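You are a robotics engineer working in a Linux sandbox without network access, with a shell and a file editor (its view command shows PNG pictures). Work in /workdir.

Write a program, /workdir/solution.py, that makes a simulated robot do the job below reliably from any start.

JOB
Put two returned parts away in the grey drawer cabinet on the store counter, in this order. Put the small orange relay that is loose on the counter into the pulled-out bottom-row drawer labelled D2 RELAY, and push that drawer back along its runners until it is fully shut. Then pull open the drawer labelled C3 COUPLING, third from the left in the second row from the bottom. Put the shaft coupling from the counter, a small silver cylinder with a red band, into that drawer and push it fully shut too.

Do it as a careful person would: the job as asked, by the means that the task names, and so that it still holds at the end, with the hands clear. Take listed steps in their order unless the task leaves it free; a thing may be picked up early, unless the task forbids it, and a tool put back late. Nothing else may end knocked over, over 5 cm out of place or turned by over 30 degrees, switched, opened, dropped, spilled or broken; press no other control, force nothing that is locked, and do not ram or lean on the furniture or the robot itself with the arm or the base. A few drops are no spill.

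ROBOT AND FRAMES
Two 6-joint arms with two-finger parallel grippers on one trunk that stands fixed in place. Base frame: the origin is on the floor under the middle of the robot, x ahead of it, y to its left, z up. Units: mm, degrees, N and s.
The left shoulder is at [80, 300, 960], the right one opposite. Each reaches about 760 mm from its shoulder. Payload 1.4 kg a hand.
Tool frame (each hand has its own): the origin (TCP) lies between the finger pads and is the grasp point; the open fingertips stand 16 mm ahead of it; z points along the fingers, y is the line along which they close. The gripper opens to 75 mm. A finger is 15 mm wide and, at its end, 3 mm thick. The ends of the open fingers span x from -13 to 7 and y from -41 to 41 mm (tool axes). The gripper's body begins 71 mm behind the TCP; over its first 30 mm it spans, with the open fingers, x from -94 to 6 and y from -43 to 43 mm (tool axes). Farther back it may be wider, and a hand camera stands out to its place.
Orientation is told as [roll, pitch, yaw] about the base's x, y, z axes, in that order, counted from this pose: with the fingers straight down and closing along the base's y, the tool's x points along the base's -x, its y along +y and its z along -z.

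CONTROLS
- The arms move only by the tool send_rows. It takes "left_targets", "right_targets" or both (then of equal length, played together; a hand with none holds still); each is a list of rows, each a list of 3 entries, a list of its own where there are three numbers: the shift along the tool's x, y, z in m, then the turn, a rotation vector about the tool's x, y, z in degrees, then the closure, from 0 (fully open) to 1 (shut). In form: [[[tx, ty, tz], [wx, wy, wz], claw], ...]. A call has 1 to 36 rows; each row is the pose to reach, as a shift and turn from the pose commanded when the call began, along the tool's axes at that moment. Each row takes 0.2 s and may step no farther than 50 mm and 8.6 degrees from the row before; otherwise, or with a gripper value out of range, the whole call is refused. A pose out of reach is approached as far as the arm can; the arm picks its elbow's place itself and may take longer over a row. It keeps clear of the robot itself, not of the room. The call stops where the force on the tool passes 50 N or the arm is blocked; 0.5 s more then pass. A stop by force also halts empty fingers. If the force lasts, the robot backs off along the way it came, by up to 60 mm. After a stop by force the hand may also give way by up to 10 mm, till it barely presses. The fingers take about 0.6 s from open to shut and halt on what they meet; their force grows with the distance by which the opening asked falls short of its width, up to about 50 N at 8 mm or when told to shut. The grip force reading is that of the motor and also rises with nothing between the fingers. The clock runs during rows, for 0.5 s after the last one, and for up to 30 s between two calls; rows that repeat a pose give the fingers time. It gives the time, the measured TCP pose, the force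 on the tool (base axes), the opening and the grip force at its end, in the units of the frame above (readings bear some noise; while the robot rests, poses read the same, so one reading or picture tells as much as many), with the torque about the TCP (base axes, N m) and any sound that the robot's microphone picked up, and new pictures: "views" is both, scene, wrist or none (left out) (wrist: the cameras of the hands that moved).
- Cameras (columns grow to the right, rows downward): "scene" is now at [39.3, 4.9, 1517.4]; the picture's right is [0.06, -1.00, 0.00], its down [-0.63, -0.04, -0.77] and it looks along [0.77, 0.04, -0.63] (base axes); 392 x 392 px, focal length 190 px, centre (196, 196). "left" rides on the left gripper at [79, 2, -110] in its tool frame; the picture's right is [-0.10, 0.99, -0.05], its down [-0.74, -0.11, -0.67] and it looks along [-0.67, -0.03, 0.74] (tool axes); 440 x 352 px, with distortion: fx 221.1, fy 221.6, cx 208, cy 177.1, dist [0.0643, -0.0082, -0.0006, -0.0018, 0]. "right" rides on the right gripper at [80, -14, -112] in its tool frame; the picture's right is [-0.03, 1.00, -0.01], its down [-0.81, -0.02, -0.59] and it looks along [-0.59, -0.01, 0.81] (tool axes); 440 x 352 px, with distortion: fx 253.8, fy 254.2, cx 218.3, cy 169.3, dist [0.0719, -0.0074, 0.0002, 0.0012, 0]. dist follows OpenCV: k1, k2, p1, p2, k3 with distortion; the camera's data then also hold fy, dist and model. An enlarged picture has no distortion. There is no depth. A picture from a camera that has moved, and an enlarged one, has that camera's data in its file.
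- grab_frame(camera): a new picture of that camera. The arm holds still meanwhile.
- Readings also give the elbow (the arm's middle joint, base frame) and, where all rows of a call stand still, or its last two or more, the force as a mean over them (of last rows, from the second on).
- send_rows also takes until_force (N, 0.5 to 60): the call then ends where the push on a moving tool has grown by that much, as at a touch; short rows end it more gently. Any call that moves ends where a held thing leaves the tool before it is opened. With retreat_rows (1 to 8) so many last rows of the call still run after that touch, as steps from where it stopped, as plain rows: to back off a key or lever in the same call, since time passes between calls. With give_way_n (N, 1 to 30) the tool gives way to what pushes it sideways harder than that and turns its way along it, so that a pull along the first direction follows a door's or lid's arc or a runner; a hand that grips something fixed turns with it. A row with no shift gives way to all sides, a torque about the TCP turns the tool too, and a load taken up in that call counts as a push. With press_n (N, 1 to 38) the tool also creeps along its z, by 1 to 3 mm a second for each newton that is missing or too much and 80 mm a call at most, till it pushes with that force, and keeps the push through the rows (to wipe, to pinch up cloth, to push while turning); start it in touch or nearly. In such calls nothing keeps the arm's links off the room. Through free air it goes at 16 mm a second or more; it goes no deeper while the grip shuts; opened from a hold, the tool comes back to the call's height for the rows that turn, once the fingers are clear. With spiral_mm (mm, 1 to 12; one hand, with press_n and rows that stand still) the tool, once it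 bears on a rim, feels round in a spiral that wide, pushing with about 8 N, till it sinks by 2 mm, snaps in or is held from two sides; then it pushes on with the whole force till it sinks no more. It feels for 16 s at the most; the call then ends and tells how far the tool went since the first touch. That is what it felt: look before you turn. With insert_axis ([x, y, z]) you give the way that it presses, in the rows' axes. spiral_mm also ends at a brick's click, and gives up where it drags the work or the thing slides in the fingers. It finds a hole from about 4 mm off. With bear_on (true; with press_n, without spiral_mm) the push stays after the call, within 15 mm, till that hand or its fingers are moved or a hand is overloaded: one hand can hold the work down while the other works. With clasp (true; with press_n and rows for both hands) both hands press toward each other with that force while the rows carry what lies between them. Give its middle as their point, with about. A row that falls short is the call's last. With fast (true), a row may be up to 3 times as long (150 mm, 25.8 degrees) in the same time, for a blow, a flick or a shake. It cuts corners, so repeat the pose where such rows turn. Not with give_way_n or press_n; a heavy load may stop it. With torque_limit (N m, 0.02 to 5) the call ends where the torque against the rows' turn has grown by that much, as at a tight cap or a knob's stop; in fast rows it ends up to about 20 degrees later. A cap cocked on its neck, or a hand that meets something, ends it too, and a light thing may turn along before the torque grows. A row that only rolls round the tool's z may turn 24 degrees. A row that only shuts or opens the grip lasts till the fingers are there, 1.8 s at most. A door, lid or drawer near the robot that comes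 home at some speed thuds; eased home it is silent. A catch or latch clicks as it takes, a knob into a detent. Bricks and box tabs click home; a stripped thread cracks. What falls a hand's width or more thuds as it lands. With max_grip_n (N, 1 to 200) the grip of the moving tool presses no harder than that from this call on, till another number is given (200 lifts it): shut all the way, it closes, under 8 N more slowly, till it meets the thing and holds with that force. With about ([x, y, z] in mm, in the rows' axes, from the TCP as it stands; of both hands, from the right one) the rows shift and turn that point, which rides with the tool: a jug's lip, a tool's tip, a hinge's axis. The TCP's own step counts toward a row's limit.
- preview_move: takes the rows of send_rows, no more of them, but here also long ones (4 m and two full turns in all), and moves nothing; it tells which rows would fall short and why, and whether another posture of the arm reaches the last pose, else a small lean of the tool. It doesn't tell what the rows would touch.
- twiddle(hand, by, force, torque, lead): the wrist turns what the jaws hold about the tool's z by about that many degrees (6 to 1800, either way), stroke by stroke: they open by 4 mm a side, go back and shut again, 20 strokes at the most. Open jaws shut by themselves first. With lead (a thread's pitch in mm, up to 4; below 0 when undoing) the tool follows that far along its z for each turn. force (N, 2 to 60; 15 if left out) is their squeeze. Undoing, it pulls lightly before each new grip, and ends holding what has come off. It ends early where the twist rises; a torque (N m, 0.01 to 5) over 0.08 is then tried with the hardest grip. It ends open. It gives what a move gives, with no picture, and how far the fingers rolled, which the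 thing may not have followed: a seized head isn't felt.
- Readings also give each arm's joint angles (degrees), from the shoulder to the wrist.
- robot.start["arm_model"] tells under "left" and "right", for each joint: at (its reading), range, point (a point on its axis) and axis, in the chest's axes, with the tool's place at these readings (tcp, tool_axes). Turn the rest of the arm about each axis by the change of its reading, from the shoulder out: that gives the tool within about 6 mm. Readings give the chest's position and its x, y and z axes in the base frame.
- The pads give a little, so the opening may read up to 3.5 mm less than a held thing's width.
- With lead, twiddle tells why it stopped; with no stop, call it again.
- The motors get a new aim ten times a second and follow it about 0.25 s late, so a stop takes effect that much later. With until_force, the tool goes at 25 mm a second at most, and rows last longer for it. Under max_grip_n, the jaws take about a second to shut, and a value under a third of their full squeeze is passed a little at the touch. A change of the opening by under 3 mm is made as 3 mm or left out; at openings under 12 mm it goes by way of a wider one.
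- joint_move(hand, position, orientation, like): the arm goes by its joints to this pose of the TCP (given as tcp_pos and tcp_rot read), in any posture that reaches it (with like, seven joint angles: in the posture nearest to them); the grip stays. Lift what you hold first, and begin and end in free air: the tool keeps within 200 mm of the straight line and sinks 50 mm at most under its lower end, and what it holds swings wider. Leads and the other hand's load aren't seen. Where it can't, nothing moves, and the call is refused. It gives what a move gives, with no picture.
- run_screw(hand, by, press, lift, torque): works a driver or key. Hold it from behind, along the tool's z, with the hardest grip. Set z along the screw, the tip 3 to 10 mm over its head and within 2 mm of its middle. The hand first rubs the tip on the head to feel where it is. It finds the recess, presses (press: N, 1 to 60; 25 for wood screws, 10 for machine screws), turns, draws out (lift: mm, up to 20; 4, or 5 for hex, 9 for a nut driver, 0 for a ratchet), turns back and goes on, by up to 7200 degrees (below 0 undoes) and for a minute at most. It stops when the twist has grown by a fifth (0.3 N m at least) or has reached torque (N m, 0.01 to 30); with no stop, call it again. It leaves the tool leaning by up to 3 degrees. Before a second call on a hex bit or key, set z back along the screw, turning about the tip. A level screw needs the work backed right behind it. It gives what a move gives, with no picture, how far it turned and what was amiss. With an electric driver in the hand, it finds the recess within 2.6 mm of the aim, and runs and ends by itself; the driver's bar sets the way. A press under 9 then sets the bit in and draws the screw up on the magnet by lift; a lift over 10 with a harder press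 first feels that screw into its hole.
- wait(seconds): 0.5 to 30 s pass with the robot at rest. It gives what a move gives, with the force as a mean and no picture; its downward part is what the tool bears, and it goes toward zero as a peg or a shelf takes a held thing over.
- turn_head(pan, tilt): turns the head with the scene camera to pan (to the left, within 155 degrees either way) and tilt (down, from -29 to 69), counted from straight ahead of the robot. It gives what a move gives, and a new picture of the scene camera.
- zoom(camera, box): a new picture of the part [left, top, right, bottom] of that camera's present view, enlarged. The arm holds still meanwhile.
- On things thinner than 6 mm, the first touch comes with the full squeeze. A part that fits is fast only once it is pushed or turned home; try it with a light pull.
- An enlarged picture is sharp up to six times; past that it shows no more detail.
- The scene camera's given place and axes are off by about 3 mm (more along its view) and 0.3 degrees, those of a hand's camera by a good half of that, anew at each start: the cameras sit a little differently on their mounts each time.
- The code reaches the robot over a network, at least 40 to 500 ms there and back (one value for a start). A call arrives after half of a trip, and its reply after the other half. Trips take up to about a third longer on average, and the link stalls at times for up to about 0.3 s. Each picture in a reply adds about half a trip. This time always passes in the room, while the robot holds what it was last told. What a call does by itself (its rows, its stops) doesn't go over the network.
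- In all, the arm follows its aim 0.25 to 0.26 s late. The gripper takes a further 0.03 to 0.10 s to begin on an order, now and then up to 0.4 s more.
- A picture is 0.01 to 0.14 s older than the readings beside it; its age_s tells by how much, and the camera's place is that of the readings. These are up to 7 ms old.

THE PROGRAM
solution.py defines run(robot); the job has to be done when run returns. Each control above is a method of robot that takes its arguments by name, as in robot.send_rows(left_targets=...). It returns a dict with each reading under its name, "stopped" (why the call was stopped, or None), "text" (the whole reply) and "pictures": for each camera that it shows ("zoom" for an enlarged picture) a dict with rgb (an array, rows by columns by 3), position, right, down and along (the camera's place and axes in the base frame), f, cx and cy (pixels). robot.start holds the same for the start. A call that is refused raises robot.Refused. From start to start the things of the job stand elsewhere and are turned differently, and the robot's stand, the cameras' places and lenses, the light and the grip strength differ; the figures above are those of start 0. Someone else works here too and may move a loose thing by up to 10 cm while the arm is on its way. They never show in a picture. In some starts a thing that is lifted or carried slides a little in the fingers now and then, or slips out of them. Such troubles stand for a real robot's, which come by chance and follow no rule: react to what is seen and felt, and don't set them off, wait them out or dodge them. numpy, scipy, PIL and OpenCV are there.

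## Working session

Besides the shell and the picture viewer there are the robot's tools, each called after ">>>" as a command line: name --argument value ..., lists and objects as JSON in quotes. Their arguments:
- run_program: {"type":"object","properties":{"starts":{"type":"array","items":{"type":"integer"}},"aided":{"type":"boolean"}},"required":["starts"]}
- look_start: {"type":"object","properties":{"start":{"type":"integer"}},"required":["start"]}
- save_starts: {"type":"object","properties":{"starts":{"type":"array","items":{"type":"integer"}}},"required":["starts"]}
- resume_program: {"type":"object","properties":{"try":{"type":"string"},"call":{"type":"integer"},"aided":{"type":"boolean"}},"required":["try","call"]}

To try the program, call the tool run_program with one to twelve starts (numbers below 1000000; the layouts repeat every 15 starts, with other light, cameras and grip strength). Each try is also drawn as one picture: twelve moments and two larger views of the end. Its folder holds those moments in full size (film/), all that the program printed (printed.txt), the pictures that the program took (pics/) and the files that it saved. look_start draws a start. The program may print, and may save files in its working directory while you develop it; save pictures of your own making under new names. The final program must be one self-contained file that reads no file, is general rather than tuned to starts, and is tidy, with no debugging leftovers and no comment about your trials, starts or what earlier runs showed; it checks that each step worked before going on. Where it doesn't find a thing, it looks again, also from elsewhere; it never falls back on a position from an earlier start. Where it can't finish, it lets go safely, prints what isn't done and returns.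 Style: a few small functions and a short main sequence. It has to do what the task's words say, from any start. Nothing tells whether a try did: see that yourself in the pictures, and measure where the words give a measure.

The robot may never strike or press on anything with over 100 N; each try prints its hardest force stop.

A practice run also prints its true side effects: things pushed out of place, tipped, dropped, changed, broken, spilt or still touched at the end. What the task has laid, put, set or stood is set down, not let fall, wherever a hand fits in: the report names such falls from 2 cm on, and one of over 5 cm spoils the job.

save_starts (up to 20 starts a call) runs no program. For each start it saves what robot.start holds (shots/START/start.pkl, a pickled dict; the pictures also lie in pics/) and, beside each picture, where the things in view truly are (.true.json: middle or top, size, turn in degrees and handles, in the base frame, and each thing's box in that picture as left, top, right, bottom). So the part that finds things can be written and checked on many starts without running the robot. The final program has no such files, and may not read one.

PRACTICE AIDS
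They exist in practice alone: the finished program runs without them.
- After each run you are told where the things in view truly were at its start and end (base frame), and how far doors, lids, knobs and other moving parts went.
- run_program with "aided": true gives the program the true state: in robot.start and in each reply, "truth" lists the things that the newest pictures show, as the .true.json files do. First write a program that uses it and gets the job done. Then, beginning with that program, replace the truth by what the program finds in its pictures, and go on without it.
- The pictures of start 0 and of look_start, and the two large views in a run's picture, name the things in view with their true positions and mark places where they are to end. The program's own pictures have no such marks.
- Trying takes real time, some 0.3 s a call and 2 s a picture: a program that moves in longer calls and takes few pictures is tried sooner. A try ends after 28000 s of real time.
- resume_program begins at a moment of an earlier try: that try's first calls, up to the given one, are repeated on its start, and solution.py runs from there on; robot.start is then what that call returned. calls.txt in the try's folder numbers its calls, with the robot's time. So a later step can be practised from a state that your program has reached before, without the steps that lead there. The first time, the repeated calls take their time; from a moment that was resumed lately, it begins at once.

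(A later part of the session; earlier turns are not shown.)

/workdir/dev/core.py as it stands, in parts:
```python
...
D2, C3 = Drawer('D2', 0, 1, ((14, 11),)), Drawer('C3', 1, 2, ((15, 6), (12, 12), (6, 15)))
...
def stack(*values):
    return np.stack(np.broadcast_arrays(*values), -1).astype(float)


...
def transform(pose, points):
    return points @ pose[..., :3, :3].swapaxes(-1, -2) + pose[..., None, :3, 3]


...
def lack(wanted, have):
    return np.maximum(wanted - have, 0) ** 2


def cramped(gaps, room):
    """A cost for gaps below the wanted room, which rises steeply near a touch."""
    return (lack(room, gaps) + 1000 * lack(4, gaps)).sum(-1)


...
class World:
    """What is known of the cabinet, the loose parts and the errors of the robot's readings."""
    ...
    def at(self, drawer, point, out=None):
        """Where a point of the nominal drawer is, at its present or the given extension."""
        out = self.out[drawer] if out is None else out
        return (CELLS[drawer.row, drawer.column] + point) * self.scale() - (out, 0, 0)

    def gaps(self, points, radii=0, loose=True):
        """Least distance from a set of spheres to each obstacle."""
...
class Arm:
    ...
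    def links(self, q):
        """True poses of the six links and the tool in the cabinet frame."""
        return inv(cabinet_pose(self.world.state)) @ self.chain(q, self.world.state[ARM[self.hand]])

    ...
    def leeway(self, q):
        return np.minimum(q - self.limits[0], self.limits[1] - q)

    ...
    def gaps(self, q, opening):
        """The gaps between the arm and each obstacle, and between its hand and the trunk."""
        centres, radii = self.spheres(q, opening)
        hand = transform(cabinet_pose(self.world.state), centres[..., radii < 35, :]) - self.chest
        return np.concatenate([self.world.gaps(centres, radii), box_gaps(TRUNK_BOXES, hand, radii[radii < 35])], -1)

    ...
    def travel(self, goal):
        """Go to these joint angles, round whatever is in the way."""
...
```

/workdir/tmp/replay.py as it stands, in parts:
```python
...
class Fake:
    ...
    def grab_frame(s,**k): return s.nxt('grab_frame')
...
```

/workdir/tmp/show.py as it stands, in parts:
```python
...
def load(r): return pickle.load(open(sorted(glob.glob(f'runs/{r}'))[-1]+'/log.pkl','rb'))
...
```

```bash
cd /workdir && sed -n 330,680p solution.py
```

```text
        return box_gaps(np.concatenate(boxes), points, radii)

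    def picture(self, low, high, tiles=1):
        """An enlarged view, from the head, of the space between two corners."""
        def correct(read, state):
            return read @ frame(turn('xyz', *state[..., HEAD].T[3:]), state[..., HEAD][..., :3])

        pixels = View(self, self.scene, correct).project(np.array(list(product(*zip(low, high)))))[0]
        full = len(self.scene['rgb'])
        side = int(np.clip(np.ptp(pixels, axis=0).max() / tiles, full / 6, full // tiles))
        corner = np.clip((pixels.min(0) + pixels.max(0) - side * tiles) / 2, 0, full - side * tiles)
        lefts, tops = (range(int(c), int(c) + side * tiles, side) for c in corner)
        shots = [[self.robot.zoom(camera='scene', box=[x, y, x + side, y + side])['pictures']['zoom']
                  for x in lefts] for y in tops]
        rgb = np.vstack([np.hstack([shot['rgb'] for shot in row]) for row in shots])
        return View(self, {**shots[0][0], 'rgb': rgb}, correct)

    def shut(self):
        return np.delete(CELLS.reshape(-1, 3), [4 * d.row + d.column for d in self.out if self.out[d]], 0)

    def fit(self, view, state):
        """Fit the state to the shut drawers' handles; its support grows with the points that agree."""
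        cells, weights = self.shut(), np.linalg.cholesky(inv(self.cov))
        for reach in (5, 3.5, 2.5, 1.5):
            pixels, radius = view.bows(cells, state)
            offsets = np.linspace(-reach, reach, 51)[:, None]
            score = view.tube(pixels + offsets[..., None] * radius, radius)
            share = (score - 0.5 * score.max(0)).clip(1e-9) * (abs(offsets - offsets[score.argmax(0), 0]) < 1)
            seen = pixels + radius * ((share * offsets).sum(0) / share.sum(0))[:, None]

            def errors(x):
                across = ((view.bows(cells, x)[0] - seen) * radius).sum(1) / (radius ** 2).sum(1)
                return TUBE * across[score.max(0) > 0.25]

            fit = least_squares(lambda x: np.r_[np.arctan(errors(x) / reach) * 2, (x - self.state) @ weights],
                                state, x_scale=SPREAD, max_nfev=8)
            state = fit.x
        support = np.sign(1.5 - abs(errors(state))).sum() - norm((state - self.state) @ weights) ** 2
        return support, state, inv(fit.jac.T @ fit.jac)

    def refine(self, view, needed, *guesses):
        """Take on the best fit from the present state or these guesses, if it has the needed support."""
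        support, state, cov = max((self.fit(view, x) for x in guesses or [self.state]), key=lambda fit: fit[0])
        if support >= needed:
            self.state, self.cov = state, cov
        return support >= needed

    def survey(self, pan):
        """Turn the head that way and locate the cabinet whose drawer D2 is pulled out."""
        self.state = np.r_[turn('z', pan) @ (680, 0, COUNTER), pan, 1, 1, 0 * SPREAD[6:]]
        self.out[D2] = TRAVEL
        self.clear_view()
        self.scene = self.robot.turn_head(pan=pan, tilt=40)['pictures']['scene']
        state = find_grid(self.picture((0, -600, 0), (0, 600, 400), 3))
        if state is None:
            raise Setback('the grey cabinet is not in sight')
        # One camera cannot tell size from distance: begin with a counter in proportion to the cabinet.
        eye, spread = np.array(self.scene['position']), np.diag(SPREAD)
        factor = eye[2] / (COUNTER * state[4:6].mean() + eye[2] - state[2])
        self.state[:6] = *(eye + factor * (state[:3] - eye)), state[3], *(factor * state[4:6])
        spread[2] += COUNTER * spread[4:6].mean(0)
        for arm in self.arms:
            errors = spread[ARM[arm.hand], ARM[arm.hand]]
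            errors[6:9, :6] = (arm.chain(HOME)[-1] - arm.chain(HOME, errors[:6])[-1])[:, :3, 3].T
        self.cov = spread @ spread.T
        self.clear_view()
        x, y = (cabinet_pose(self.state) @ (-100, -75, 0, 1))[:2]
        self.scene = self.robot.turn_head(pan=float(np.degrees(np.arctan2(y, x))), tilt=42)['pictures']['scene']
        if not self.refine(self.picture((0, -350, 40), (0, 200, 400), 2), 90) or self.measure(D2) < 40:
            raise Setback('no cabinet with D2 pulled out is in sight')
        self.depth = np.clip(self.out[D2] / (0.98 * TRAVEL), 0.88, 1.14)

    def measure(self, drawer):
        """How far the drawer stands out, from where its handle is seen."""
        self.clear_view()
        view = self.picture(self.at(drawer, HANDLE - (0, 45, 0), 185), self.at(drawer, HANDLE + (30, 45, 0), 0))
        outs = np.arange(-6, 180, 0.25)
        cells = CELLS[drawer.row, drawer.column] - stack(outs / self.depth, 0, 0)
        score = view.tube(*view.bows(cells)).clip(0, 0.8).reshape(len(outs), -1).mean(1)
        if score.max() < 0.25:
            raise Setback(f'the handle of {drawer.name} is not in sight')
        share = (score - 0.75 * score.max()).clip(0) * (abs(outs - outs[score.argmax()]) < 6)
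        self.out[drawer] = np.average(outs, weights=share)
        return self.out[drawer]

    def is_open(self, drawer):
        self.depth = max(self.depth, self.measure(drawer) / TRAVEL)
        return self.out[drawer] > 0.9 * TRAVEL * self.depth

    def look_for(self, name):
        """The part, if the head sees it in front of the cabinet or farther round; else None."""
        self.clear_view()
        for low, high, tiles in (((-440, -300, 0), (0, 100, 0), 2), ((-560, -520, 0), (20, 350, 0), 3)):
            view = self.picture(low, high, tiles)
            self.loose = {other: part for other in SIZES if (part := find_part(view, other))}
            if name in self.loose:
                return self.loose.pop(name)
        return None

    def holds(self, drawer, name):
        """Whether the part left the fingers over the open drawer and has not come down on the counter."""
        over = name in self.left_at and abs(self.left_at[name] - self.at(drawer, (100, 0, 0)))[:2].max() < 100
        return over and not self.look_for(name)

    def clear_view(self):
        for arm in self.arms:
            arm.park()


# ---------------------------------------------------------------- the arms

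class Arm:
    """One arm; its joint angles count from upper arm upright, forearm and fingers level ahead."""

    def __init__(self, world, hand):
        self.world, self.hand, self.side = world, hand, 1 if hand == 'left' else -1
        start = world.robot.start
        self.chest = np.array(start['chest position'])
        self.base = self.chest + (60, 300 * self.side, 0)
        self.range = np.sort(self.angles(np.transpose(start['arm_model'][hand]['range'])), 0)
        self.q = self.aim = self.angles(start[hand + '_joint angles'])
        self.width, self.claw, self.play = start[hand + '_grip_width'], 0.0, 0
        self.held = None  # the part in the fingers, with its pose in the tool frame
        self.way_back = []

    def angles(self, reading):
        return (np.delete(reading, 2, -1) - (0, 0, 90, 0, 90, 0)) * (-self.side, 1, 1, 1, self.side, -self.side)

    def chain(self, q, error=np.zeros(9)):
        """Base frame poses of the six links and the tool."""
        poses = [frame(np.eye(3), self.base + error[..., 6:9])]
        for axis, link, angle in zip('zyyyzx', LINKS, (q + error[..., :6]).T):
            poses.append(poses[-1] @ frame(turn(axis, angle), link))
        return poses[1:] + [poses[-1] @ frame(AHEAD, WRIST_TO_TCP)]

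    def links(self, q):
        """True poses of the six links and the tool in the cabinet frame."""
        return inv(cabinet_pose(self.world.state)) @ self.chain(q, self.world.state[ARM[self.hand]])

    @property
    def pose(self):
        return self.links(self.q + self.play)[-1]

    @property
    def limits(self):
        """The lowest and highest readings at which the true angles are within range too."""
        error = self.world.state[ARM[self.hand]][:6]
        return self.range - np.sort([error, 0 * error], 0)

    def leeway(self, q):
        return np.minimum(q - self.limits[0], self.limits[1] - q)

    def joints(self, pose):
        """Joint angles for a tool pose, and the reach or joint travel that they leave spare."""
        error, pose = self.world.state[ARM[self.hand]], cabinet_pose(self.world.state) @ pose
        axes = pose[..., :3, :3] @ AHEAD.T
        x, y, z = (pose[..., :3, 3] - axes @ WRIST_TO_TCP - self.base - error[6:9]).T
        heading = np.arctan2(y, x)
        pitch, yaw, roll = Rotation.from_matrix(turn('z', -np.degrees(heading)) @ axes).as_euler('YZX').T
        out, up = np.hypot(x, y) - LINKS[1][0] - LINKS[4][0] * np.cos(pitch), z + LINKS[4][0] * np.sin(pitch)
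        upper, fore, span = norm(LINKS[2]), norm(LINKS[3]), np.hypot(out, up)
        bend = np.arccos(np.clip((span ** 2 - upper ** 2 - fore ** 2) / (2 * upper * fore), -1, 0.98))
        shoulder = np.arctan2(out, up) - np.arctan2(fore * np.sin(bend), upper + fore * np.cos(bend))
        elbow = bend - np.arctan2(LINKS[3][0], LINKS[3][2])
        q = np.degrees(stack(heading, shoulder, elbow, pitch - shoulder - elbow, yaw, roll)) - error[:6]
        return q.clip(*self.limits), np.minimum(upper + fore - span - 2, 2 * self.leeway(q).min(-1))

    def spheres(self, q, opening):
        """Centres and radii of spheres that cover the arm, its hand and what that holds."""
        edges = np.vstack([np.linspace(a, b, n) for a, b, n in zip(FINGER, FINGER[1:], (9, 11, 4))])
        finger = np.vstack([*np.linspace(edges[:, 0], edges[:, 1], 3), *(edges * (1, 0, 1))]) + (0, opening / 2, 0)
        points = np.vstack([finger, finger * (1, -1, 1), *(body(self.held) if self.held else ())])
        shape = [(i, np.array(s, float)) for i, s in (*SPHERES.items(), (6, np.pad(points, ((0, 0), (0, 1)))))]
        links = self.links(q)
        return (np.concatenate([transform(links[i], s[:, :3]) for i, s in shape], -2),
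                np.concatenate([s[:, 3] for _, s in shape]))

    def gaps(self, q, opening):
        """The gaps between the arm and each obstacle, and between its hand and the trunk."""
        centres, radii = self.spheres(q, opening)
        hand = transform(cabinet_pose(self.world.state), centres[..., radii < 35, :]) - self.chest
        return np.concatenate([self.world.gaps(centres, radii), box_gaps(TRUNK_BOXES, hand, radii[radii < 35])], -1)

    def cost(self, pose, opening, room):
        """A cost for tool poses that are cramped or hard to reach."""
        q, spare = self.joints(pose)
        return cramped(self.gaps(q, opening), room) + 10 * cramped(spare[..., None], 8) + 0.002 * q[..., 4] ** 2

    def fits(self, pose, opening, room=0):
        q, spare = self.joints(pose)
        return spare > 0 and self.gaps(q, opening).min() > room

    def send(self, aims, **options):
        """Command these joint angles, a row each; tell the final force on the tool, infinite after a stop."""
        shifts, turns = between(self.chain(self.aim)[-1], self.chain(aims)[-1])
        rows = [[(s / 1000).round(6).tolist(), t.round(4).tolist(), self.claw] for s, t in zip(shifts, turns)]
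        reply = self.world.robot.send_rows(**{self.hand + '_targets': rows}, **options)
        q, self.width = self.angles(reply[self.hand + '_joint angles']), reply[self.hand + '_grip_width']
        self.q, self.play = q, (self.play + self.q - q).clip(-PLAY, PLAY)
        trouble = reply['stopped'] or next((key for key in reply if 'out of reach' in key), None)
        self.aim = self.q if trouble else aims[-1]
        if self.held and (self.width < 10 or 'left the tool' in str(trouble)):
            trouble = f'the {self.held.name} slipped out of the fingers'
            self.let_go()
        if trouble and 'until_force' not in options:
            raise Setback(trouble)
        return np.inf if trouble else norm(reply[self.hand + '_wrist_force'])

    def follow(self, path, speed, **options):
        """Run along a path of joint angles, easing in and out and leading the joints' friction."""
        stretch = norm(self.chain(path)[3][:, :2, 3] - self.base[:2], axis=1, keepdims=True) / 500
        lead = (FRICTION + stretch * STRAIN) * np.tanh(np.gradient(path, axis=0) * len(path) / 0.3) - stretch * SAG
        path = np.vstack([self.aim, (path + lead)[1:].clip(*self.limits)])
        tool = self.chain(path)[-1]
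        shifts, turns = between(tool[:-1], tool[1:])
        way = np.r_[0, np.maximum(norm(shifts, axis=1), 6 * norm(turns, axis=1)).cumsum()]
        phase = np.linspace(0, np.pi, int(way[-1] * np.pi / 2 / (0.2 * speed)) + 2)[1:]
        aims = stack(*(np.interp(way[-1] * (1 - np.cos(phase)) / 2, way, joint) for joint in path.T))
        for first in range(0, len(aims), 36):
            self.send(aims[first:first + 36], **options)

    def travel(self, goal):
        """Go to these joint angles, round whatever is in the way."""
        def path(*detour):
            way = np.r_[0, 0.025, np.linspace(0.06, 0.94, 13), 0.975, 1][:, None]
            return self.q + way * (goal - self.q) + np.sin(np.pi * way) * stack(*detour, 0, 0)[..., None, :]

        def cost(*detour):
            q = path(*detour)[:, 1:-1].reshape(-1, 6)
            limits = lack(3, self.leeway(q)).sum(1) + lack(-60, q[:, 2])
            crowding = cramped(self.gaps(q, self.width), 45) + 30 * limits
            if self.held:  # carry it no higher than needed, and away from the counter's edge
                x, _, z = self.links(q)[-1][:, :3, 3].T
                crowding += (lack(-240, x) + lack(z, self.links(goal)[-1][2, 3])) / 10
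            return crowding.reshape(-1, 15).sum(1) + norm(detour, axis=0) ** 2 + 100

        route = path(*cheapest(cost, *4 * [(-45, 45)]))
        self.follow(route, 150 if self.held else 210)
        if abs(self.aim - self.q).max() > 2.5:
            self.aim = self.q

    def move(self, goal, within=4, speed=70, **options):
        """Go straight to a tool pose, then correct until the tool is within so many mm of it."""
        shift, spin = between(self.pose, goal)
        way = np.linspace(0, 1, 12)[:, None]
        steps = frame(Rotation.from_rotvec(way * spin, degrees=True).as_matrix(), way * shift)
        path = self.joints(self.pose @ steps)[0]
        self.follow(path, speed, **options)
        for _ in range(6):
            if norm(between(self.pose, goal)[0]) < within:
                break
            self.send((self.aim + (path[-1:] - self.q - self.play).clip(-0.5, 0.5)).clip(*self.limits))
        return norm(between(self.pose, goal)[0])

    def nudge(self, step, effort):
        """Go on in such small steps until the tool is held up, with at least that force."""
        least = np.inf
        for _ in range(25):
            before = self.pose
            force = self.send(np.array([self.aim + self.joints(shifted(before, step))[0] - self.joints(before)[0]]),
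                              until_force=25)
            least, gain = min(least, force), (self.pose - before)[:3, 3] @ step / (step @ step)
            if force > 32 or force > effort and (gain < 0.3 or force > least + 9):
                break

    def advance(self, goal, within):
        self.way_back.append(self.pose)
        if self.move(goal, within, speed=50) > 15:
            raise Setback('the hand is held up on its way')

    @contextmanager
    def reaching(self):
        """Take the way back from all that the hand advances within, whatever happens there."""
        try:
            yield
        finally:
            way, self.way_back = self.way_back, []
            for pose in reversed(way):
                self.move(pose, within=10, speed=50)

    def grip(self, opening):
        self.claw = float(np.clip(1 - opening / 75, 0, 1))
        self.send(np.array(2 * [self.aim]), max_grip_n=35)

    def let_go(self):
        self.world.left_at[self.held.name], self.held = self.pose[:3, 3], None
        self.grip(self.width + 9)

    def look(self, lost=False):
        """Take a picture from the hand and correct the arm by it; when lost, search widely first."""
        world, errors = self.world, ARM[self.hand]
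        picture = world.robot.grab_frame(camera=self.hand)['pictures'][self.hand]

        def correct(read, state):
            error, mount = state[..., errors], inv(self.chain(self.q)[-1]) @ read
            return self.chain(self.q + self.play, error)[-1] @ shifted(mount, error[..., 9:])

        view = View(world, picture, correct)
        world.cov[errors, errors] += np.diag(DRIFT ** 2)
        if not lost:
            return view, world.refine(view, 8)
        wrist = stack(*np.mgrid[-12:12:0.5, -10:10:0.8, -5:6:5])
        states = np.tile(world.state, (wrist.size // 3, 1))
        states[:, errors][:, 3:6] += wrist.reshape(-1, 3)
        best = view.matches(states).reshape(4, -1).argmax(1)  # one for each band of the wrist's pitch
        return view, world.refine(view, 40, *states.reshape(4, -1, len(SPREAD))[range(4), best])

    def park(self):
        """Stand the arm clear of the work and of the head's view of it."""
        sights = stack(*np.transpose([(x, y, z) for y in range(-330, 200, 65) for x, z in
                                      ((-400, 0), (-280, 0), (-160, 30), (0, 56), (0, 220), (0, 400))]))
        eye = (inv(cabinet_pose(self.world.state)) @ (*self.world.scene['position'], 1))[:3]
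        sights = (sights - eye) / norm(sights - eye, axis=1, keepdims=True)

        def posture(outward, shoulder):
            return stack(self.side * outward, shoulder, -15 - shoulder, 55, 0, 0)

        def cost(outward, shoulder):
            centres, radii = self.spheres(posture(outward, shoulder), 75)
            centres, radii = centres[:, radii > 0] - eye, radii[radii > 0]
            aside = np.sqrt((centres ** 2).sum(-1) - (centres @ sights.T).max(-1).clip(0) ** 2) - radii
            return (cramped(self.gaps(posture(outward, shoulder), 75), 70) + lack(30, aside).sum(1) / 4
                    + abs(outward - 30) + 3 * abs(shoulder + 30) + 10)

        goal = posture(*cheapest(cost, (-15, 125), (-40, 35)))
        if abs(goal - self.q).max() > 6:
            self.travel(goal)

    def rise(self):
        """Lift the hand straight up from where it starts, which may be below the counter's edge."""
        x, y, z = self.chain(self.q)[-1][:3, 3]
        goal = frame(turn('y', 65) @ AHEAD, (x - 10, y, max(z, 1070)))
        self.move(inv(cabinet_pose(self.world.state)) @ goal, within=30, speed=150)


# ---------------------------------------------------------------- plans

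def lookout(arm, spot, dip):
    """Take the hand near that spot, turned to the middle of the cabinet."""
    def pose(x, y, z):
        return frame(turn('ZY', np.degrees(np.arctan2(-75 - y, 100 - x)), dip) @ AHEAD, stack(x, y, z))

    place = cheapest(lambda *p: arm.cost(pose(*p), 75, 60) + norm(stack(*p) - spot, axis=-1) + 10,
                     *((c - 150, c + 150) for c in spot))
    arm.travel(arm.joints(pose(*place))[0])


def hover(pose):
    """The pose from which a part on the counter is approached."""
    return shifted(pose, (0, 0, 25) - 60 * pose[..., :3, 2])
```

```bash
cd /workdir && sed -n 680,972p solution.py
```

```text
def as_held(part, tool):
    """The part in the tool frame, once the fingers have closed on it and squared it up."""
    skew = (heading_of(tool) - heading_of(part.pose) + 45) % 90 - 45
    pose = inv(tool) @ part.pose @ frame(turn('z', skew), (0, 0, 0))
    return part._replace(pose=shifted(pose, (0, -pose[1, 3], 0)))


def upright_dip(held):
    """The dip of the fingers at which the held part hangs as it stood."""
    return np.degrees(np.arctan2(-held.pose[2, 2], -held.pose[0, 2]))


def carrying(held, x, y, z, heading, dip, roll=0):
    """The tool pose over x, y that has the held part's lowest point at height z."""
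    axes = turn('ZYX', heading, dip, roll) @ AHEAD
    return frame(axes, stack(x, y, z - (axes[..., 2, :] @ body(held).T).min(-1)))


def plan_grasp(arm, part):
    """A pose that takes the part by its top, the fingers sloping as a drawer needs, and the opening for it."""
    def pose(heading, dip):
        return frame(turn('ZY', heading, dip) @ AHEAD, (*part.pose[:2, 3], max(part.size[2] - 7, 19)))

    def cost(heading, dip, opening):
        skew = abs((heading - heading_of(part.pose) + 90) % 180 - 90) * (part.name == 'relay' or not part.standing)
        return (arm.cost(pose(heading, dip), opening, 15) + arm.cost(hover(pose(heading, dip)), opening, 20)
                + 0.5 * np.minimum(skew, 90 - skew) ** 2 + 0.7 * skew + 0.1 * (dip - 37) ** 2 + 10)

    for opening in (70, part.size[0] + 16):
        grasp = pose(*cheapest(lambda *p: cost(*p, opening), (-110, 110), (33, 90)))
        if arm.fits(grasp, opening) and arm.fits(hover(grasp), opening, 8):
            return grasp, opening
    return None, None


def plan_lift(arm):
    """A pose that lifts the held part clear, away from the counter's edge."""
    def cost(x, z):
        return abs(arm.pose[0, 3] + x + 230) + 10 + sum(
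            arm.cost(shifted(arm.pose, share * stack(x, 0, z)), arm.width, 12 + 12 * share) for share in (0.3, 0.6, 1))

    x, z = cheapest(cost, (-50, 50), (30, 60))
    return shifted(arm.pose, (x, 0, z))


def plan_release(arm, drawer):
    """Poses that bring the held part over the drawer's front and down to a free spot, and the room left below it."""
    opening = np.ptp(body(arm.held)[:, 1]) + 6
    (entry, _, top), floor = arm.world.at(drawer, (80, 0, 133)), arm.world.at(drawer, (0, 0, FLOOR))[2]

    def pose(height, back, x, y, heading, dip, roll, fall):
        x, y, _ = arm.world.at(drawer, stack(x, y, 0)).T
        flatter = dip - 0.15 * (height - fall)  # which keeps the higher poses within reach
        return carrying(arm.held, x + back * np.minimum(entry - x, 0), y, floor + height, heading, flatter, roll)

    def cost(*spot):
        dip, roll, fall = spot[3:]
        costs = [arm.cost(pose(height, 0, *spot), opening, 9) for height in (75, 50, fall / 2 + 25, fall)]
        landing = transform(pose(fall, 0, *spot), body(arm.held)) * (1, 1, 0) + (0, 0, floor + 20)
        return (np.max(costs, 0) + np.mean(costs, 0) + cramped(arm.world.gaps(landing), 4) / 5 + 3 * fall
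                + lack(fall, 12) + 100 * lack(fall, 38) + 0.2 * ((dip - upright_dip(arm.held)) ** 2 + roll ** 2))

    zones = [((55, 90), (-45, 45), (-70, 70), (25, 75)),  # x, y, heading and dip: in front of the stock,
             ((90, 145), (-12, 12), (-60, 60), (12, 50)),  # between it
             ((128, 160), sorted((10 * arm.side, 52 * arm.side)), (-50, 50), (-8, 35))]  # and behind it
    spots = np.array([cheapest(cost, *zone, (-25, 25), (5, 47)) for zone in zones])
    spot = spots[cost(*spots.T).argmin()]
    slope = np.linspace(1, 0, 12)
    way = min((pose(np.r_[knee + slope * (top - floor - knee), 50, spot[-1]], np.r_[slope, 0, 0], *spot)
               for knee in range(60, 110, 6)), key=lambda poses: arm.cost(poses, opening, 14).sum())
    return way[[0, -3, -2, -1]], max(spot[-1] - 12, 0)


# ---------------------------------------------------------------- actions

def ready_arm(world, drawer):
    """The arm nearer to its side of the drawer, corrected by pictures of the cabinet."""
    handle = world.at(drawer, HANDLE, TRAVEL)
    arm = min(world.arms, key=lambda a: norm(a.links(a.q)[0, :3, 3] - handle - (0, 125 * a.side, 0)))
    world.clear_view()
    fixes = 0
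    for spot in ((-270, 90, 250), (-190, 130, 190), (-320, 40, 280), (-220, 0, 250)):
        lookout(arm, np.multiply(spot, (1, arm.side, 1)) + (0, handle[1], 0), 45)
        fixes += arm.look(lost=not fixes)[1]
        if fixes == 2:
            return arm
    raise Setback(f'the {arm.hand} camera does not show the cabinet')


def search(arm, name):
    """Look for a part from the head, then from the hand."""
    if part := arm.world.look_for(name):
        return part
    for spot in product((-330, -220), (-230, 30), [190]):
        lookout(arm, spot, 75)
        if part := find_part(arm.look()[0], name):
            return part
    raise Setback(f'the {name} is not to be seen on the counter')


def pick(arm, part, grasp, opening):
    """Close in on the part, checking on the way that it is still there, take it and lift it."""
    def sighted():
        view = arm.look()[0]
        off = sight_part(view, part) if part.standing or part.name == 'relay' else 0  # a band may lie edge-on
        if off is None:
            raise Setback(f'the {part.name} is no longer where it was seen')
        return shifted(grasp, off), part._replace(pose=shifted(part.pose, off))

    arm.grip(opening)
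    arm.travel(arm.joints(shifted(hover(grasp), (0, 0, 10)))[0])
    arm.move(hover(grasp))
    with arm.reaching():
        grasp, part = sighted()
        arm.advance(shifted(grasp, (0, 0, 20) - 15 * grasp[:3, 2]), within=3)
        grasp, part = sighted()
        arm.advance(grasp, within=2)
        arm.grip(0)
        if not part.size[:2].min() - 7 < arm.width < part.size[:2].max() + 5:
            arm.grip(opening)
            raise Setback(f'the fingers did not close on the {part.name}')
        arm.held = as_held(part, arm.pose)
        arm.way_back = [plan_lift(arm)]


def release(arm, poses, slack=0):
    """Carry the held part to the first pose, lower it through the others and let it go."""
    arm.travel(arm.joints(poses[0])[0])
    off = sight_part(arm.look()[0], arm.held._replace(pose=arm.pose @ arm.held.pose))
    if off is not None:  # allow for how it has shifted in the fingers
        poses = [shifted(pose, (*-off[:2].clip(-4, 4), max(-off[2] - slack, 0))) for pose in poses]
    arm.move(poses[0])
    with arm.reaching():
        for pose in poses[1:]:
            arm.advance(pose, within=2.5)
        arm.let_go()


def set_aside(arm):
    """Stand the held part on the counter, clear of where the drawers come out."""
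    def pose(x, y, heading, z):
        return carrying(arm.held, x, y, z, heading, upright_dip(arm.held))

    def cost(x, *rest):
        return arm.cost(pose(x, *rest, 60), 70, 40) + arm.cost(pose(x, *rest, 10), 70, 30) + abs(x + 150) / 2

    with supposing(arm.world, C3, 1):
        spot = cheapest(cost, (-260, -100), (-340, 60), (-60, 60))
    release(arm, [pose(*spot, 60), pose(*spot, 0)])


@contextmanager
def supposing(world, drawer, share):
    """Plan as if the drawer stood out by that share of its travel."""
    out, world.out[drawer] = world.out[drawer], share * TRAVEL * world.depth
    try:
        yield
    finally:
        world.out[drawer] = out


def slide(arm, drawer, target, effort=0):
    """Take the drawer by its handle, slide it to that extension and ease it on to its stop."""
    world, opening = arm.world, 50
    handle, stroke = world.at(drawer, HANDLE), stack(world.out[drawer] - target, 0, 0)

    def pose(dip, heading, roll, short):
        axes = turn('YZX', dip, heading, 90 * np.sign(roll)) @ AHEAD
        return frame(axes, handle - (short * axes.T[2]).T)

    def cost(dip, heading, roll, short):
        stops = (-45, 0, 0), stroke / 2, np.minimum(stroke, 3 - handle[0]), (0, 0, 0)
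        return (sum(arm.cost(shifted(pose(dip, heading, roll, short), stop), opening, 16) for stop in stops)
                + 0.2 * (dip ** 2 + heading ** 2) + 3 * (short - 2) ** 2)

    with supposing(world, drawer, 0):
        plan = cheapest(cost, (-10, 45), (-40, 40), (-1, 1), (0, 9))
    touch = pose(*plan)
    arm.grip(opening)
    arm.travel(arm.joints(shifted(touch, -70 * touch[:3, 2]))[0])
    for back in (45, 25):
        arm.look()
        arm.move(shifted(touch, -back * touch[:3, 2]))
    try:
        arm.move(touch, within=2.5)
        arm.grip(0)
        if not 2 < arm.width < 14:
            raise Setback(f'the fingers did not close on the handle of {drawer.name}')
        arm.move(shifted(touch, stroke - stroke.clip(-5, 5)), within=np.inf, speed=50, until_force=35)
        arm.nudge((1.5 if effort else 2.5) * np.sign(stroke), effort)
        arm.send(arm.q[None])
        world.out[drawer] = max(world.out[drawer] + touch[0, 3] - arm.pose[0, 3], 0.1)
    finally:
        arm.grip(opening)
        arm.move(shifted(arm.pose, -60 * touch[:3, 2]), within=20)


def pull_open(arm, drawer):
    for effort in EFFORTS:
        if arm.world.is_open(drawer):
            return
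        slide(arm, drawer, TRAVEL * arm.world.depth, effort)
    raise Setback(f'{drawer.name} does not come out far enough')


def push_shut(arm, drawer):
    for effort in EFFORTS:
        if arm.world.measure(drawer) < 1:
            arm.world.out[drawer] = 0
            return
        slide(arm, drawer, 0, effort)
    raise Setback(f'{drawer.name} does not go home')


def make_way(arm, drawer, name):
    """Move the part if the open drawer would keep the hand from it."""
    if not arm.held:
        part = search(arm, name)
        with supposing(arm.world, drawer, 1):
            grasp, opening = plan_grasp(arm, part)
            if opening and arm.fits(hover(grasp), opening, 15) and upright_dip(as_held(part, grasp)) < 55:
                return
        grasp, opening = plan_grasp(arm, part)
        if not opening:
            raise Setback(f'the hand cannot get at the {name}')
        pick(arm, part, grasp, opening)
    set_aside(arm)


def put_in(arm, drawer, name):
    """Take the part from the counter and stand it in the open drawer."""
    if arm.held and not arm.world.is_open(drawer):
        set_aside(arm)
    if not arm.held:
        if arm.world.holds(drawer, name):
            return
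        pull_open(arm, drawer)
        part = search(arm, name)
        grasp, opening = plan_grasp(arm, part)
        if not opening:
            slide(arm, drawer, 0)
            make_way(arm, drawer, name)
            raise Setback(f'{drawer.name} was in the way of the {name}')
        pick(arm, part, grasp, opening)
    release(arm, *plan_release(arm, drawer))
    if not arm.world.holds(drawer, name):
        raise Setback(f'the {name} is still on the counter')


def stand_down(arm):
    if arm.held:
        set_aside(arm)
    arm.park()


def find_cabinet(world):
    pans = iter(np.add(world.robot.start['head pan, tilt'][0], (0, -20, 20, -50, 50, -5)).clip(-150, 150).tolist())
    persist(lambda: world.survey(next(pans)))


def persist(action, *arguments):
    """Do an action, beginning it again after each setback, a few times at most."""
    for tries_left in reversed(range(6)):
        try:
            return action(*arguments)
        except Setback as setback:
            if not tries_left:
                raise
            print(f'Trying again: {setback}.')


def run(robot):
    world = World(robot)
    left_to_do = ['put the relay into D2', 'shut D2', 'put the coupling into C3', 'shut C3']
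    try:
        for arm in world.arms:
            persist(arm.rise)
        find_cabinet(world)
        for name, drawer in (('relay', D2), ('coupling', C3)):
            arm = persist(ready_arm, world, drawer)
            if drawer is C3:
                persist(make_way, arm, drawer, name)
            persist(put_in, arm, drawer, name)
            left_to_do.pop(0)
            persist(push_shut, arm, drawer)
            left_to_do.pop(0)
    except (Setback, robot.Refused) as reason:
        print(f'Stopped, as {reason}. Not done: {", ".join(left_to_do)}.')
        for arm in world.arms:
            with suppress(Setback, robot.Refused):
                persist(stand_down, arm)
```

```bash
cd /workdir && ls runs/022_start3016/pics | grep png | tr '\n' ' '; echo; ls runs/022_start3096/pics | grep png | tr '\n' ' '
```

```text
000_left.png 000_right.png 000_scene.png 008_scene.png 009_zoom.png 010_zoom.png 011_zoom.png 012_zoom.png 013_zoom.png 014_zoom.png 015_zoom.png 016_zoom.png 017_zoom.png 020_scene.png 021_zoom.png 022_zoom.png 023_zoom.png 024_zoom.png 025_zoom.png 028_right.png 031_right.png 034_zoom.png 035_zoom.png 036_zoom.png 037_zoom.png 038_zoom.png 043_right.png 045_right.png 053_right.png 067_zoom.png 068_zoom.png 069_zoom.png 070_zoom.png 071_zoom.png 072_zoom.png 073_zoom.png 074_zoom.png 075_zoom.png 076_zoom.png 077_zoom.png 078_zoom.png 079_zoom.png 080_zoom.png 084_right.png 086_right.png 105_zoom.png 107_right.png 110_right.png 112_zoom.png 113_zoom.png 114_zoom.png 115_zoom.png 116_zoom.png 120_right.png 123_right.png 136_zoom.png 137_zoom.png 138_zoom.png 139_zoom.png 140_zoom.png 144_right.png 147_right.png 153_right.png 164_zoom.png 165_zoom.png 166_zoom.png 167_zoom.png 168_zoom.png 169_zoom.png 170_zoom.png 171_zoom.png 172_zoom.png 173_zoom.png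 174_zoom.png 175_zoom.png 176_zoom.png 177_zoom.png 181_right.png 183_right.png 196_zoom.png 
000_left.png 000_right.png 000_scene.png 008_scene.png 009_zoom.png 010_zoom.png 011_zoom.png 012_zoom.png 013_zoom.png 014_zoom.png 015_zoom.png 016_zoom.png 017_zoom.png 022_scene.png 023_zoom.png 024_zoom.png 025_zoom.png 026_zoom.png 029_zoom.png 032_right.png 035_right.png 038_zoom.png 039_zoom.png 040_zoom.png 041_zoom.png 042_zoom.png 047_right.png 049_right.png 057_right.png 070_zoom.png 071_zoom.png 072_zoom.png 073_zoom.png 074_zoom.png 075_zoom.png 076_zoom.png 077_zoom.png 078_zoom.png 079_zoom.png 080_zoom.png 081_zoom.png 082_zoom.png 083_zoom.png 088_right.png 090_right.png 107_zoom.png 110_right.png 112_right.png 116_zoom.png 117_zoom.png 118_zoom.png 119_zoom.png 120_zoom.png 125_right.png 127_right.png 142_zoom.png 143_zoom.png 144_zoom.png 145_zoom.png 146_zoom.png 151_right.png 153_right.png 159_right.png 176_zoom.png 177_zoom.png 178_zoom.png 179_zoom.png 180_zoom.png 181_zoom.png 183_zoom.png 184_zoom.png 185_zoom.png 186_zoom.png 187_zoom.png 188_zoom.png 189_zoom.png 190_zoom.png 193_right.png 196_right.png 211_zoom.png 
```

```bash
cd /workdir && cat > tmp/evid.py <<'EOF'
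"""Evidence sheet for a try: for each drawer, the hand picture before release, the head's view of the open drawer after it, and the shut drawer."""
import sys, glob, json, os, re
import numpy as np
from PIL import Image, ImageDraw
def groups(d):
    fs=sorted(glob.glob(d+'/pics/*.png'))
    out=[];cur=[]
    for f in fs:
        k='zoom' if 'zoom' in f else 'other'
        if k=='zoom': cur.append(f)
        else:
            if cur: out.append(cur); cur=[]
            out.append(f)
    if cur: out.append(cur)
    return out
def mosaic(fs,n):
    ims=[np.array(Image.open(f).convert('RGB')) for f in fs]
    return np.vstack([np.hstack(ims[i*n:(i+1)*n]) for i in range(n)])
def row(d,S=400):
    g=groups(d); tiles=[]
    for i,x in enumerate(g):
        if isinstance(x,list) and len(x)>=14:
            tiles.append(Image.open(g[i-1]).convert('RGB').resize((S,S*352//440)))
            tiles.append(Image.fromarray(mosaic(x[:4],2)).resize((S,S),Image.LANCZOS))
            tiles.append(Image.open(x[13]).convert('RGB').resize((S,S)))
    tiles.append(Image.open(g[-1][-1]).convert('RGB').resize((S,S)))
    return tiles
if __name__=='__main__':
    S=400
    rows=[row(d)[-4:] for d in sys.argv[2:]]
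    im=Image.new('RGB',(S*max(map(len,rows)),S*len(rows)))
    for j,r in enumerate(rows):
        for i,t in enumerate(r): im.paste(t,(i*S,j*S))
        ImageDraw.Draw(im).text((4,j*S+S-20),sys.argv[2+j],fill='yellow')
    im.save(sys.argv[1])
EOF
python3 tmp/evid.py tmp/ev1.png runs/022_start3016 runs/022_start3096
```

```text
(no output)
```

View /workdir/tmp/ev1.png

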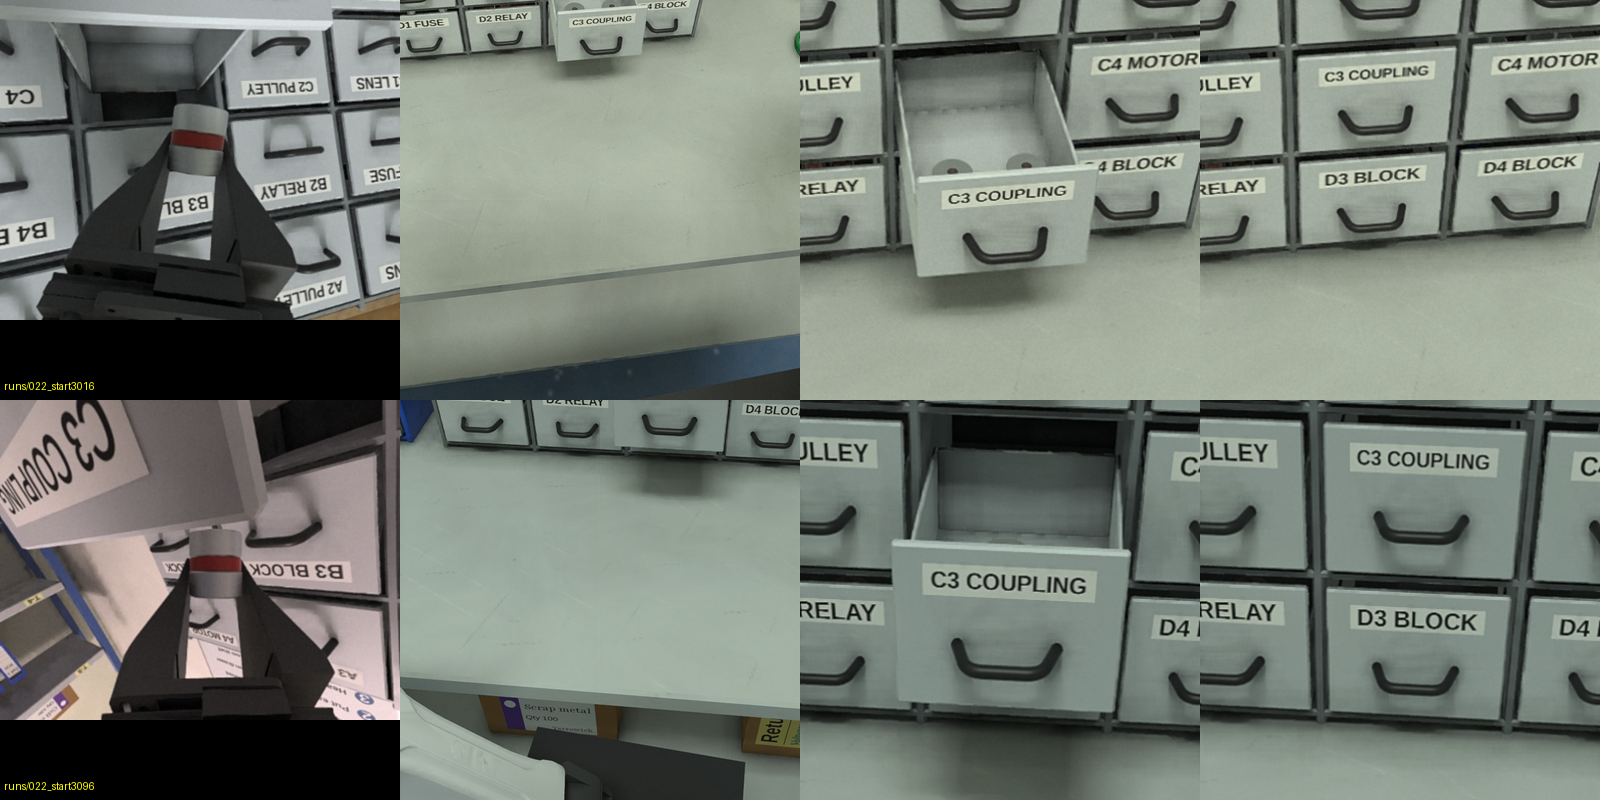

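```bash
cd /workdir && cp solution.py tmp/solution_final_022.py && cmp solution.py runs/022_start3016/solution.py && cat > solution.py <<'EOF'
def run(robot):
    robot.grab_frame(camera='right')
EOF
echo ok
```

```text
ok
```

>>> resume_program --try "022_start3016" --call 134

```text
start 3016: the program ran to its end; ended at 291 s after 1 calls; force stops 0; side effects: none; picture: runs/023_start3016/film.png
truly, at the start (base frame, mm): timer relay middle [536.0, -132.0, 827.0], turned 8.0 degrees; electrics cabinet drawer d-two middle [636.0, -23.0, 852.0], slid to 141.0 (shut 0.0, open 141.0); electrics cabinet drawer c-three middle [771.0, -167.0, 961.0], slid to 0.0 (shut 0.0, open 141.0); shaft coupling middle [462.0, -162.0, 826.0], turned -8.0 degrees; issue card middle [441.0, 250.0, 809.0], turned -88.0 degrees; pre-inked stamp middle [482.0, 441.0, 842.0], turned -92.0 degrees; electrics cabinet drawer d-four middle [765.0, -305.0, 852.0], slid to 0.0 (shut 0.0, open 141.0); electrics cabinet drawer c-four middle [765.0, -305.0, 961.0], slid to -0.0 (shut 0.0, open 141.0); camera cable middle [628.0, -594.0, 813.0]; fittings cabinet drawer d-four middle [788.0, 307.0, 850.0], slid to 0.0 (shut 0.0, open 144.0); fittings cabinet drawer c-four middle [788.0, 307.0, 956.0], slid to 0.0 (shut 0.0, open 144.0); electrics cabinet drawer d-three middle [771.0, -167.0, 852.0], slid to 0.0 (shut 0.0, open 141.0); electrics cabinet drawer b-four middle [765.0, -305.0, 1070.0], slid to 0.0 (shut 0.0, open 141.0); fittings cabinet drawer d-three middle [794.0, 451.0, 850.0], slid to 0.0 (shut 0.0, open 144.0); fittings cabinet drawer b-four middle [788.0, 307.0, 1062.0], slid to 0.0 (shut 0.0, open 144.0); fittings cabinet drawer c-three middle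 [794.0, 451.0, 956.0], slid to 0.0 (shut 0.0, open 144.0)
truly, at the end (base frame, mm): electrics cabinet drawer d-two middle [777.0, -29.0, 852.0], slid to -0.0 (shut 0.0, open 141.0); electrics cabinet drawer c-three middle [630.0, -161.0, 961.0], slid to 140.9 (shut 0.0, open 141.0); electrics cabinet drawer b-three middle [771.0, -167.0, 1070.0], slid to 0.0 (shut 0.0, open 141.0); electrics cabinet drawer b-two middle [777.0, -29.0, 1070.0], slid to 0.0 (shut 0.0, open 141.0); electrics cabinet drawer c-two middle [777.0, -29.0, 961.0], slid to 0.0 (shut 0.0, open 141.0); electrics cabinet drawer b-four middle [765.0, -305.0, 1070.0], slid to 0.0 (shut 0.0, open 141.0); electrics cabinet drawer c-four middle [765.0, -305.0, 961.0], slid to -0.0 (shut 0.0, open 141.0); electrics cabinet drawer a-three middle [771.0, -167.0, 1179.0], slid to 0.0 (shut 0.0, open 141.0); electrics cabinet drawer a-two middle [777.0, -29.0, 1179.0], slid to 0.0 (shut 0.0, open 141.0); electrics cabinet drawer a-four middle [765.0, -305.0, 1179.0], slid to 0.0 (shut 0.0, open 141.0); electrics cabinet drawer d-four middle [765.0, -305.0, 852.0], slid to 0.0 (shut 0.0, open 141.0); electrics cabinet drawer b-one middle [783.0, 109.0, 1070.0], slid to 0.0 (shut 0.0, open 141.0); electrics cabinet drawer c-one middle [783.0, 109.0, 961.0], slid to 0.0 (shut 0.0, open 141.0); pre-inked stamp middle [482.0, 441.0, 842.0], turned -92.0 degrees; electrics cabinet drawer a-one middle [783.0, 109.0, 1179.0], slid to 0.0 (shut 0.0, open 141.0); electrics cabinet drawer d-one middle [783.0, 109.0, 852.0], slid to 0.0 (shut 0.0, open 141.0)
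truly, parts that move: electrics cabinet drawer d-two slides from 0 (shut) to 141 (open) mm: 141 at the start, -0 to 141 on the way, -0 at the end; electrics cabinet drawer c-three slides from 0 (shut) to 141 (open) mm: 0 at the start, 0 to 141 on the way, 140.9 at the end; electrics cabinet drawer d-four slides from 0 (shut) to 141 (open) mm: 0 at the start, 0 to 0 on the way, 0 at the end; electrics cabinet drawer c-four slides from 0 (shut) to 141 (open) mm: -0 at the start, -0 to -0 on the way, -0 at the end; fittings cabinet drawer d-four slides from 0 (shut) to 144 (open) mm: 0 at the start, 0 to 0 on the way, 0 at the end; fittings cabinet drawer c-four slides from 0 (shut) to 144 (open) mm: 0 at the start, 0 to 0 on the way, 0 at the end; electrics cabinet drawer d-three slides from 0 (shut) to 141 (open) mm: 0 at the start, 0 to 0 on the way, 0 at the end; electrics cabinet drawer b-four slides from 0 (shut) to 141 (open) mm: 0 at the start, 0 to 0 on the way, 0 at the end
```

>>> resume_program --try "022_start3096" --call 144

```text
start 3096: the program ran to its end; ended at 368 s after 1 calls; force stops 0; side effects: the hand isn't clear of smalls2 d7; picture: runs/024_start3096/film.png
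truly, at the start (base frame, mm): timer relay middle [177.0, -584.0, 947.0], turned -24.0 degrees; electrics cabinet drawer d-two middle [215.0, -784.0, 976.0], slid to 167.1 (shut 0.0, open 167.0); electrics cabinet drawer c-three middle [80.0, -964.0, 1101.0], slid to 0.0 (shut 0.0, open 167.0); shaft coupling middle [21.0, -671.0, 945.0], turned -70.0 degrees; issue card middle [484.0, -545.0, 927.0], turned -171.0 degrees; pre-inked stamp middle [704.0, -576.0, 964.0], turned -175.0 degrees
truly, at the end (base frame, mm): electrics cabinet drawer c-three middle [65.0, -798.0, 1101.0], slid to 167.1 (shut 0.0, open 167.0); electrics cabinet drawer b-three middle [80.0, -964.0, 1226.0], slid to 0.0 (shut 0.0, open 167.0); electrics cabinet drawer c-two middle [230.0, -951.0, 1101.0], slid to 0.0 (shut 0.0, open 167.0); electrics cabinet drawer c-four middle [-71.0, -978.0, 1101.0], slid to 0.0 (shut 0.0, open 167.0); electrics cabinet drawer b-two middle [230.0, -951.0, 1226.0], slid to 0.0 (shut 0.0, open 167.0); electrics cabinet drawer b-four middle [-71.0, -978.0, 1226.0], slid to 0.0 (shut 0.0, open 167.0); electrics cabinet drawer a-three middle [80.0, -964.0, 1350.0], slid to 0.0 (shut 0.0, open 167.0); electrics cabinet drawer d-four middle [-71.0, -978.0, 976.0], slid to 0.0 (shut 0.0, open 167.0); electrics cabinet drawer a-two middle [230.0, -951.0, 1350.0], slid to 0.0 (shut 0.0, open 167.0); electrics cabinet drawer a-four middle [-71.0, -978.0, 1350.0], slid to 0.0 (shut 0.0, open 167.0); electrics cabinet drawer c-one middle [380.0, -937.0, 1101.0], slid to 0.0 (shut 0.0, open 167.0); electrics cabinet drawer b-one middle [380.0, -937.0, 1226.0], slid to 0.0 (shut 0.0, open 167.0); electrics cabinet drawer d-one middle [380.0, -937.0, 976.0], slid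 to 0.0 (shut 0.0, open 167.0); electrics cabinet drawer a-one middle [380.0, -937.0, 1350.0], slid to 0.0 (shut 0.0, open 167.0)
truly, parts that move: electrics cabinet drawer d-two slides from 0 (shut) to 167 (open) mm: 167.1 at the start, -0 to 167.1 on the way, -0 at the end; electrics cabinet drawer c-three slides from 0 (shut) to 167 (open) mm: 0 at the start, 0 to 167.1 on the way, 167.1 at the end; electrics cabinet drawer b-three slides from 0 (shut) to 167 (open) mm: 0 at the start, 0 to 0 on the way, 0 at the end; electrics cabinet drawer b-two slides from 0 (shut) to 167 (open) mm: 0 at the start, 0 to 0 on the way, 0 at the end; electrics cabinet drawer c-two slides from 0 (shut) to 167 (open) mm: 0 at the start, 0 to 0 on the way, 0 at the end; electrics cabinet drawer a-three slides from 0 (shut) to 167 (open) mm: 0 at the start, 0 to 0 on the way, 0 at the end; electrics cabinet drawer a-two slides from 0 (shut) to 167 (open) mm: 0 at the start, 0 to 0 on the way, 0 at the end; electrics cabinet drawer b-four slides from 0 (shut) to 167 (open) mm: 0 at the start, 0 to 0 on the way, 0 at the end
```

```bash
cd /workdir && python3 - <<'EOF'
import pickle,glob
s=pickle.load(open(sorted(glob.glob('shots/*/start.pkl'))[0],'rb'))
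rng={h:{'range':[list(map(float,r)) for r in s['arm_model'][h]['range']]} for h in ('left','right')}
src=open('tmp/solution_final_022.py').read()
src+='''

def run(robot):
    robot.start.setdefault('arm_model', %r)
    robot.start['pictures']['scene'] = robot.grab_frame(camera='scene')['pictures']['scene']
    world = World(robot)
    if abs(world.scene['along'][0]) > 0.5:
        world.state[:6], world.depth = (683, -25, 808, -2.4, 0.92, 0.99), 0.94
    else:
        world.state[:6], world.depth = (220, -840, 926, -84.9, 1.007, 1.136), 1.113
    world.out = {D2: 0, C3: 150 * world.depth}
    arm = world.arms[1]
    target = world.at(C3, (65, 0, 50))
    def cost(*q):
        q = stack(*q)
        tool = arm.links(q)[-1]
        eye = transform(tool, np.array([[80, -14, -112.]]))[:, 0]
        ray = target - eye
        ray /= norm(ray, axis=1, keepdims=True)
        off = np.degrees(np.arccos(((tool[:, :3, :3] @ (-0.59, 0, 0.807)) * ray).sum(1).clip(-1, 1)))
        steep = np.degrees(np.arccos(-ray[:, 2]))
        return cramped(arm.gaps(q, arm.width), 45) + lack(off, 22) * 3 + steep ** 2 + 10 + lack(10, arm.leeway(q)).sum(1) + lack(-55, q[:, 2]) + 0.01 * (q[:, 4] ** 2 + q[:, 5] ** 2)
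    b = [(arm.q[0] - 20, arm.q[0] + 90) if abs(world.state[3]) < 45 else (-130, -30), (-30, 60), (-55, 40), (-60, 85), (-60, 60), (-110, 110)]
    q = differential_evolution(lambda x: cost(*x), b, popsize=25, maxiter=150, seed=0, polish=False, vectorized=True, updating='deferred')
    print(q.x, q.fun)
    arm.travel(q.x)
    robot.grab_frame(camera='right')
'''%rng
open('solution.py','w').write(src)
EOF
```

```text
(no output)
```

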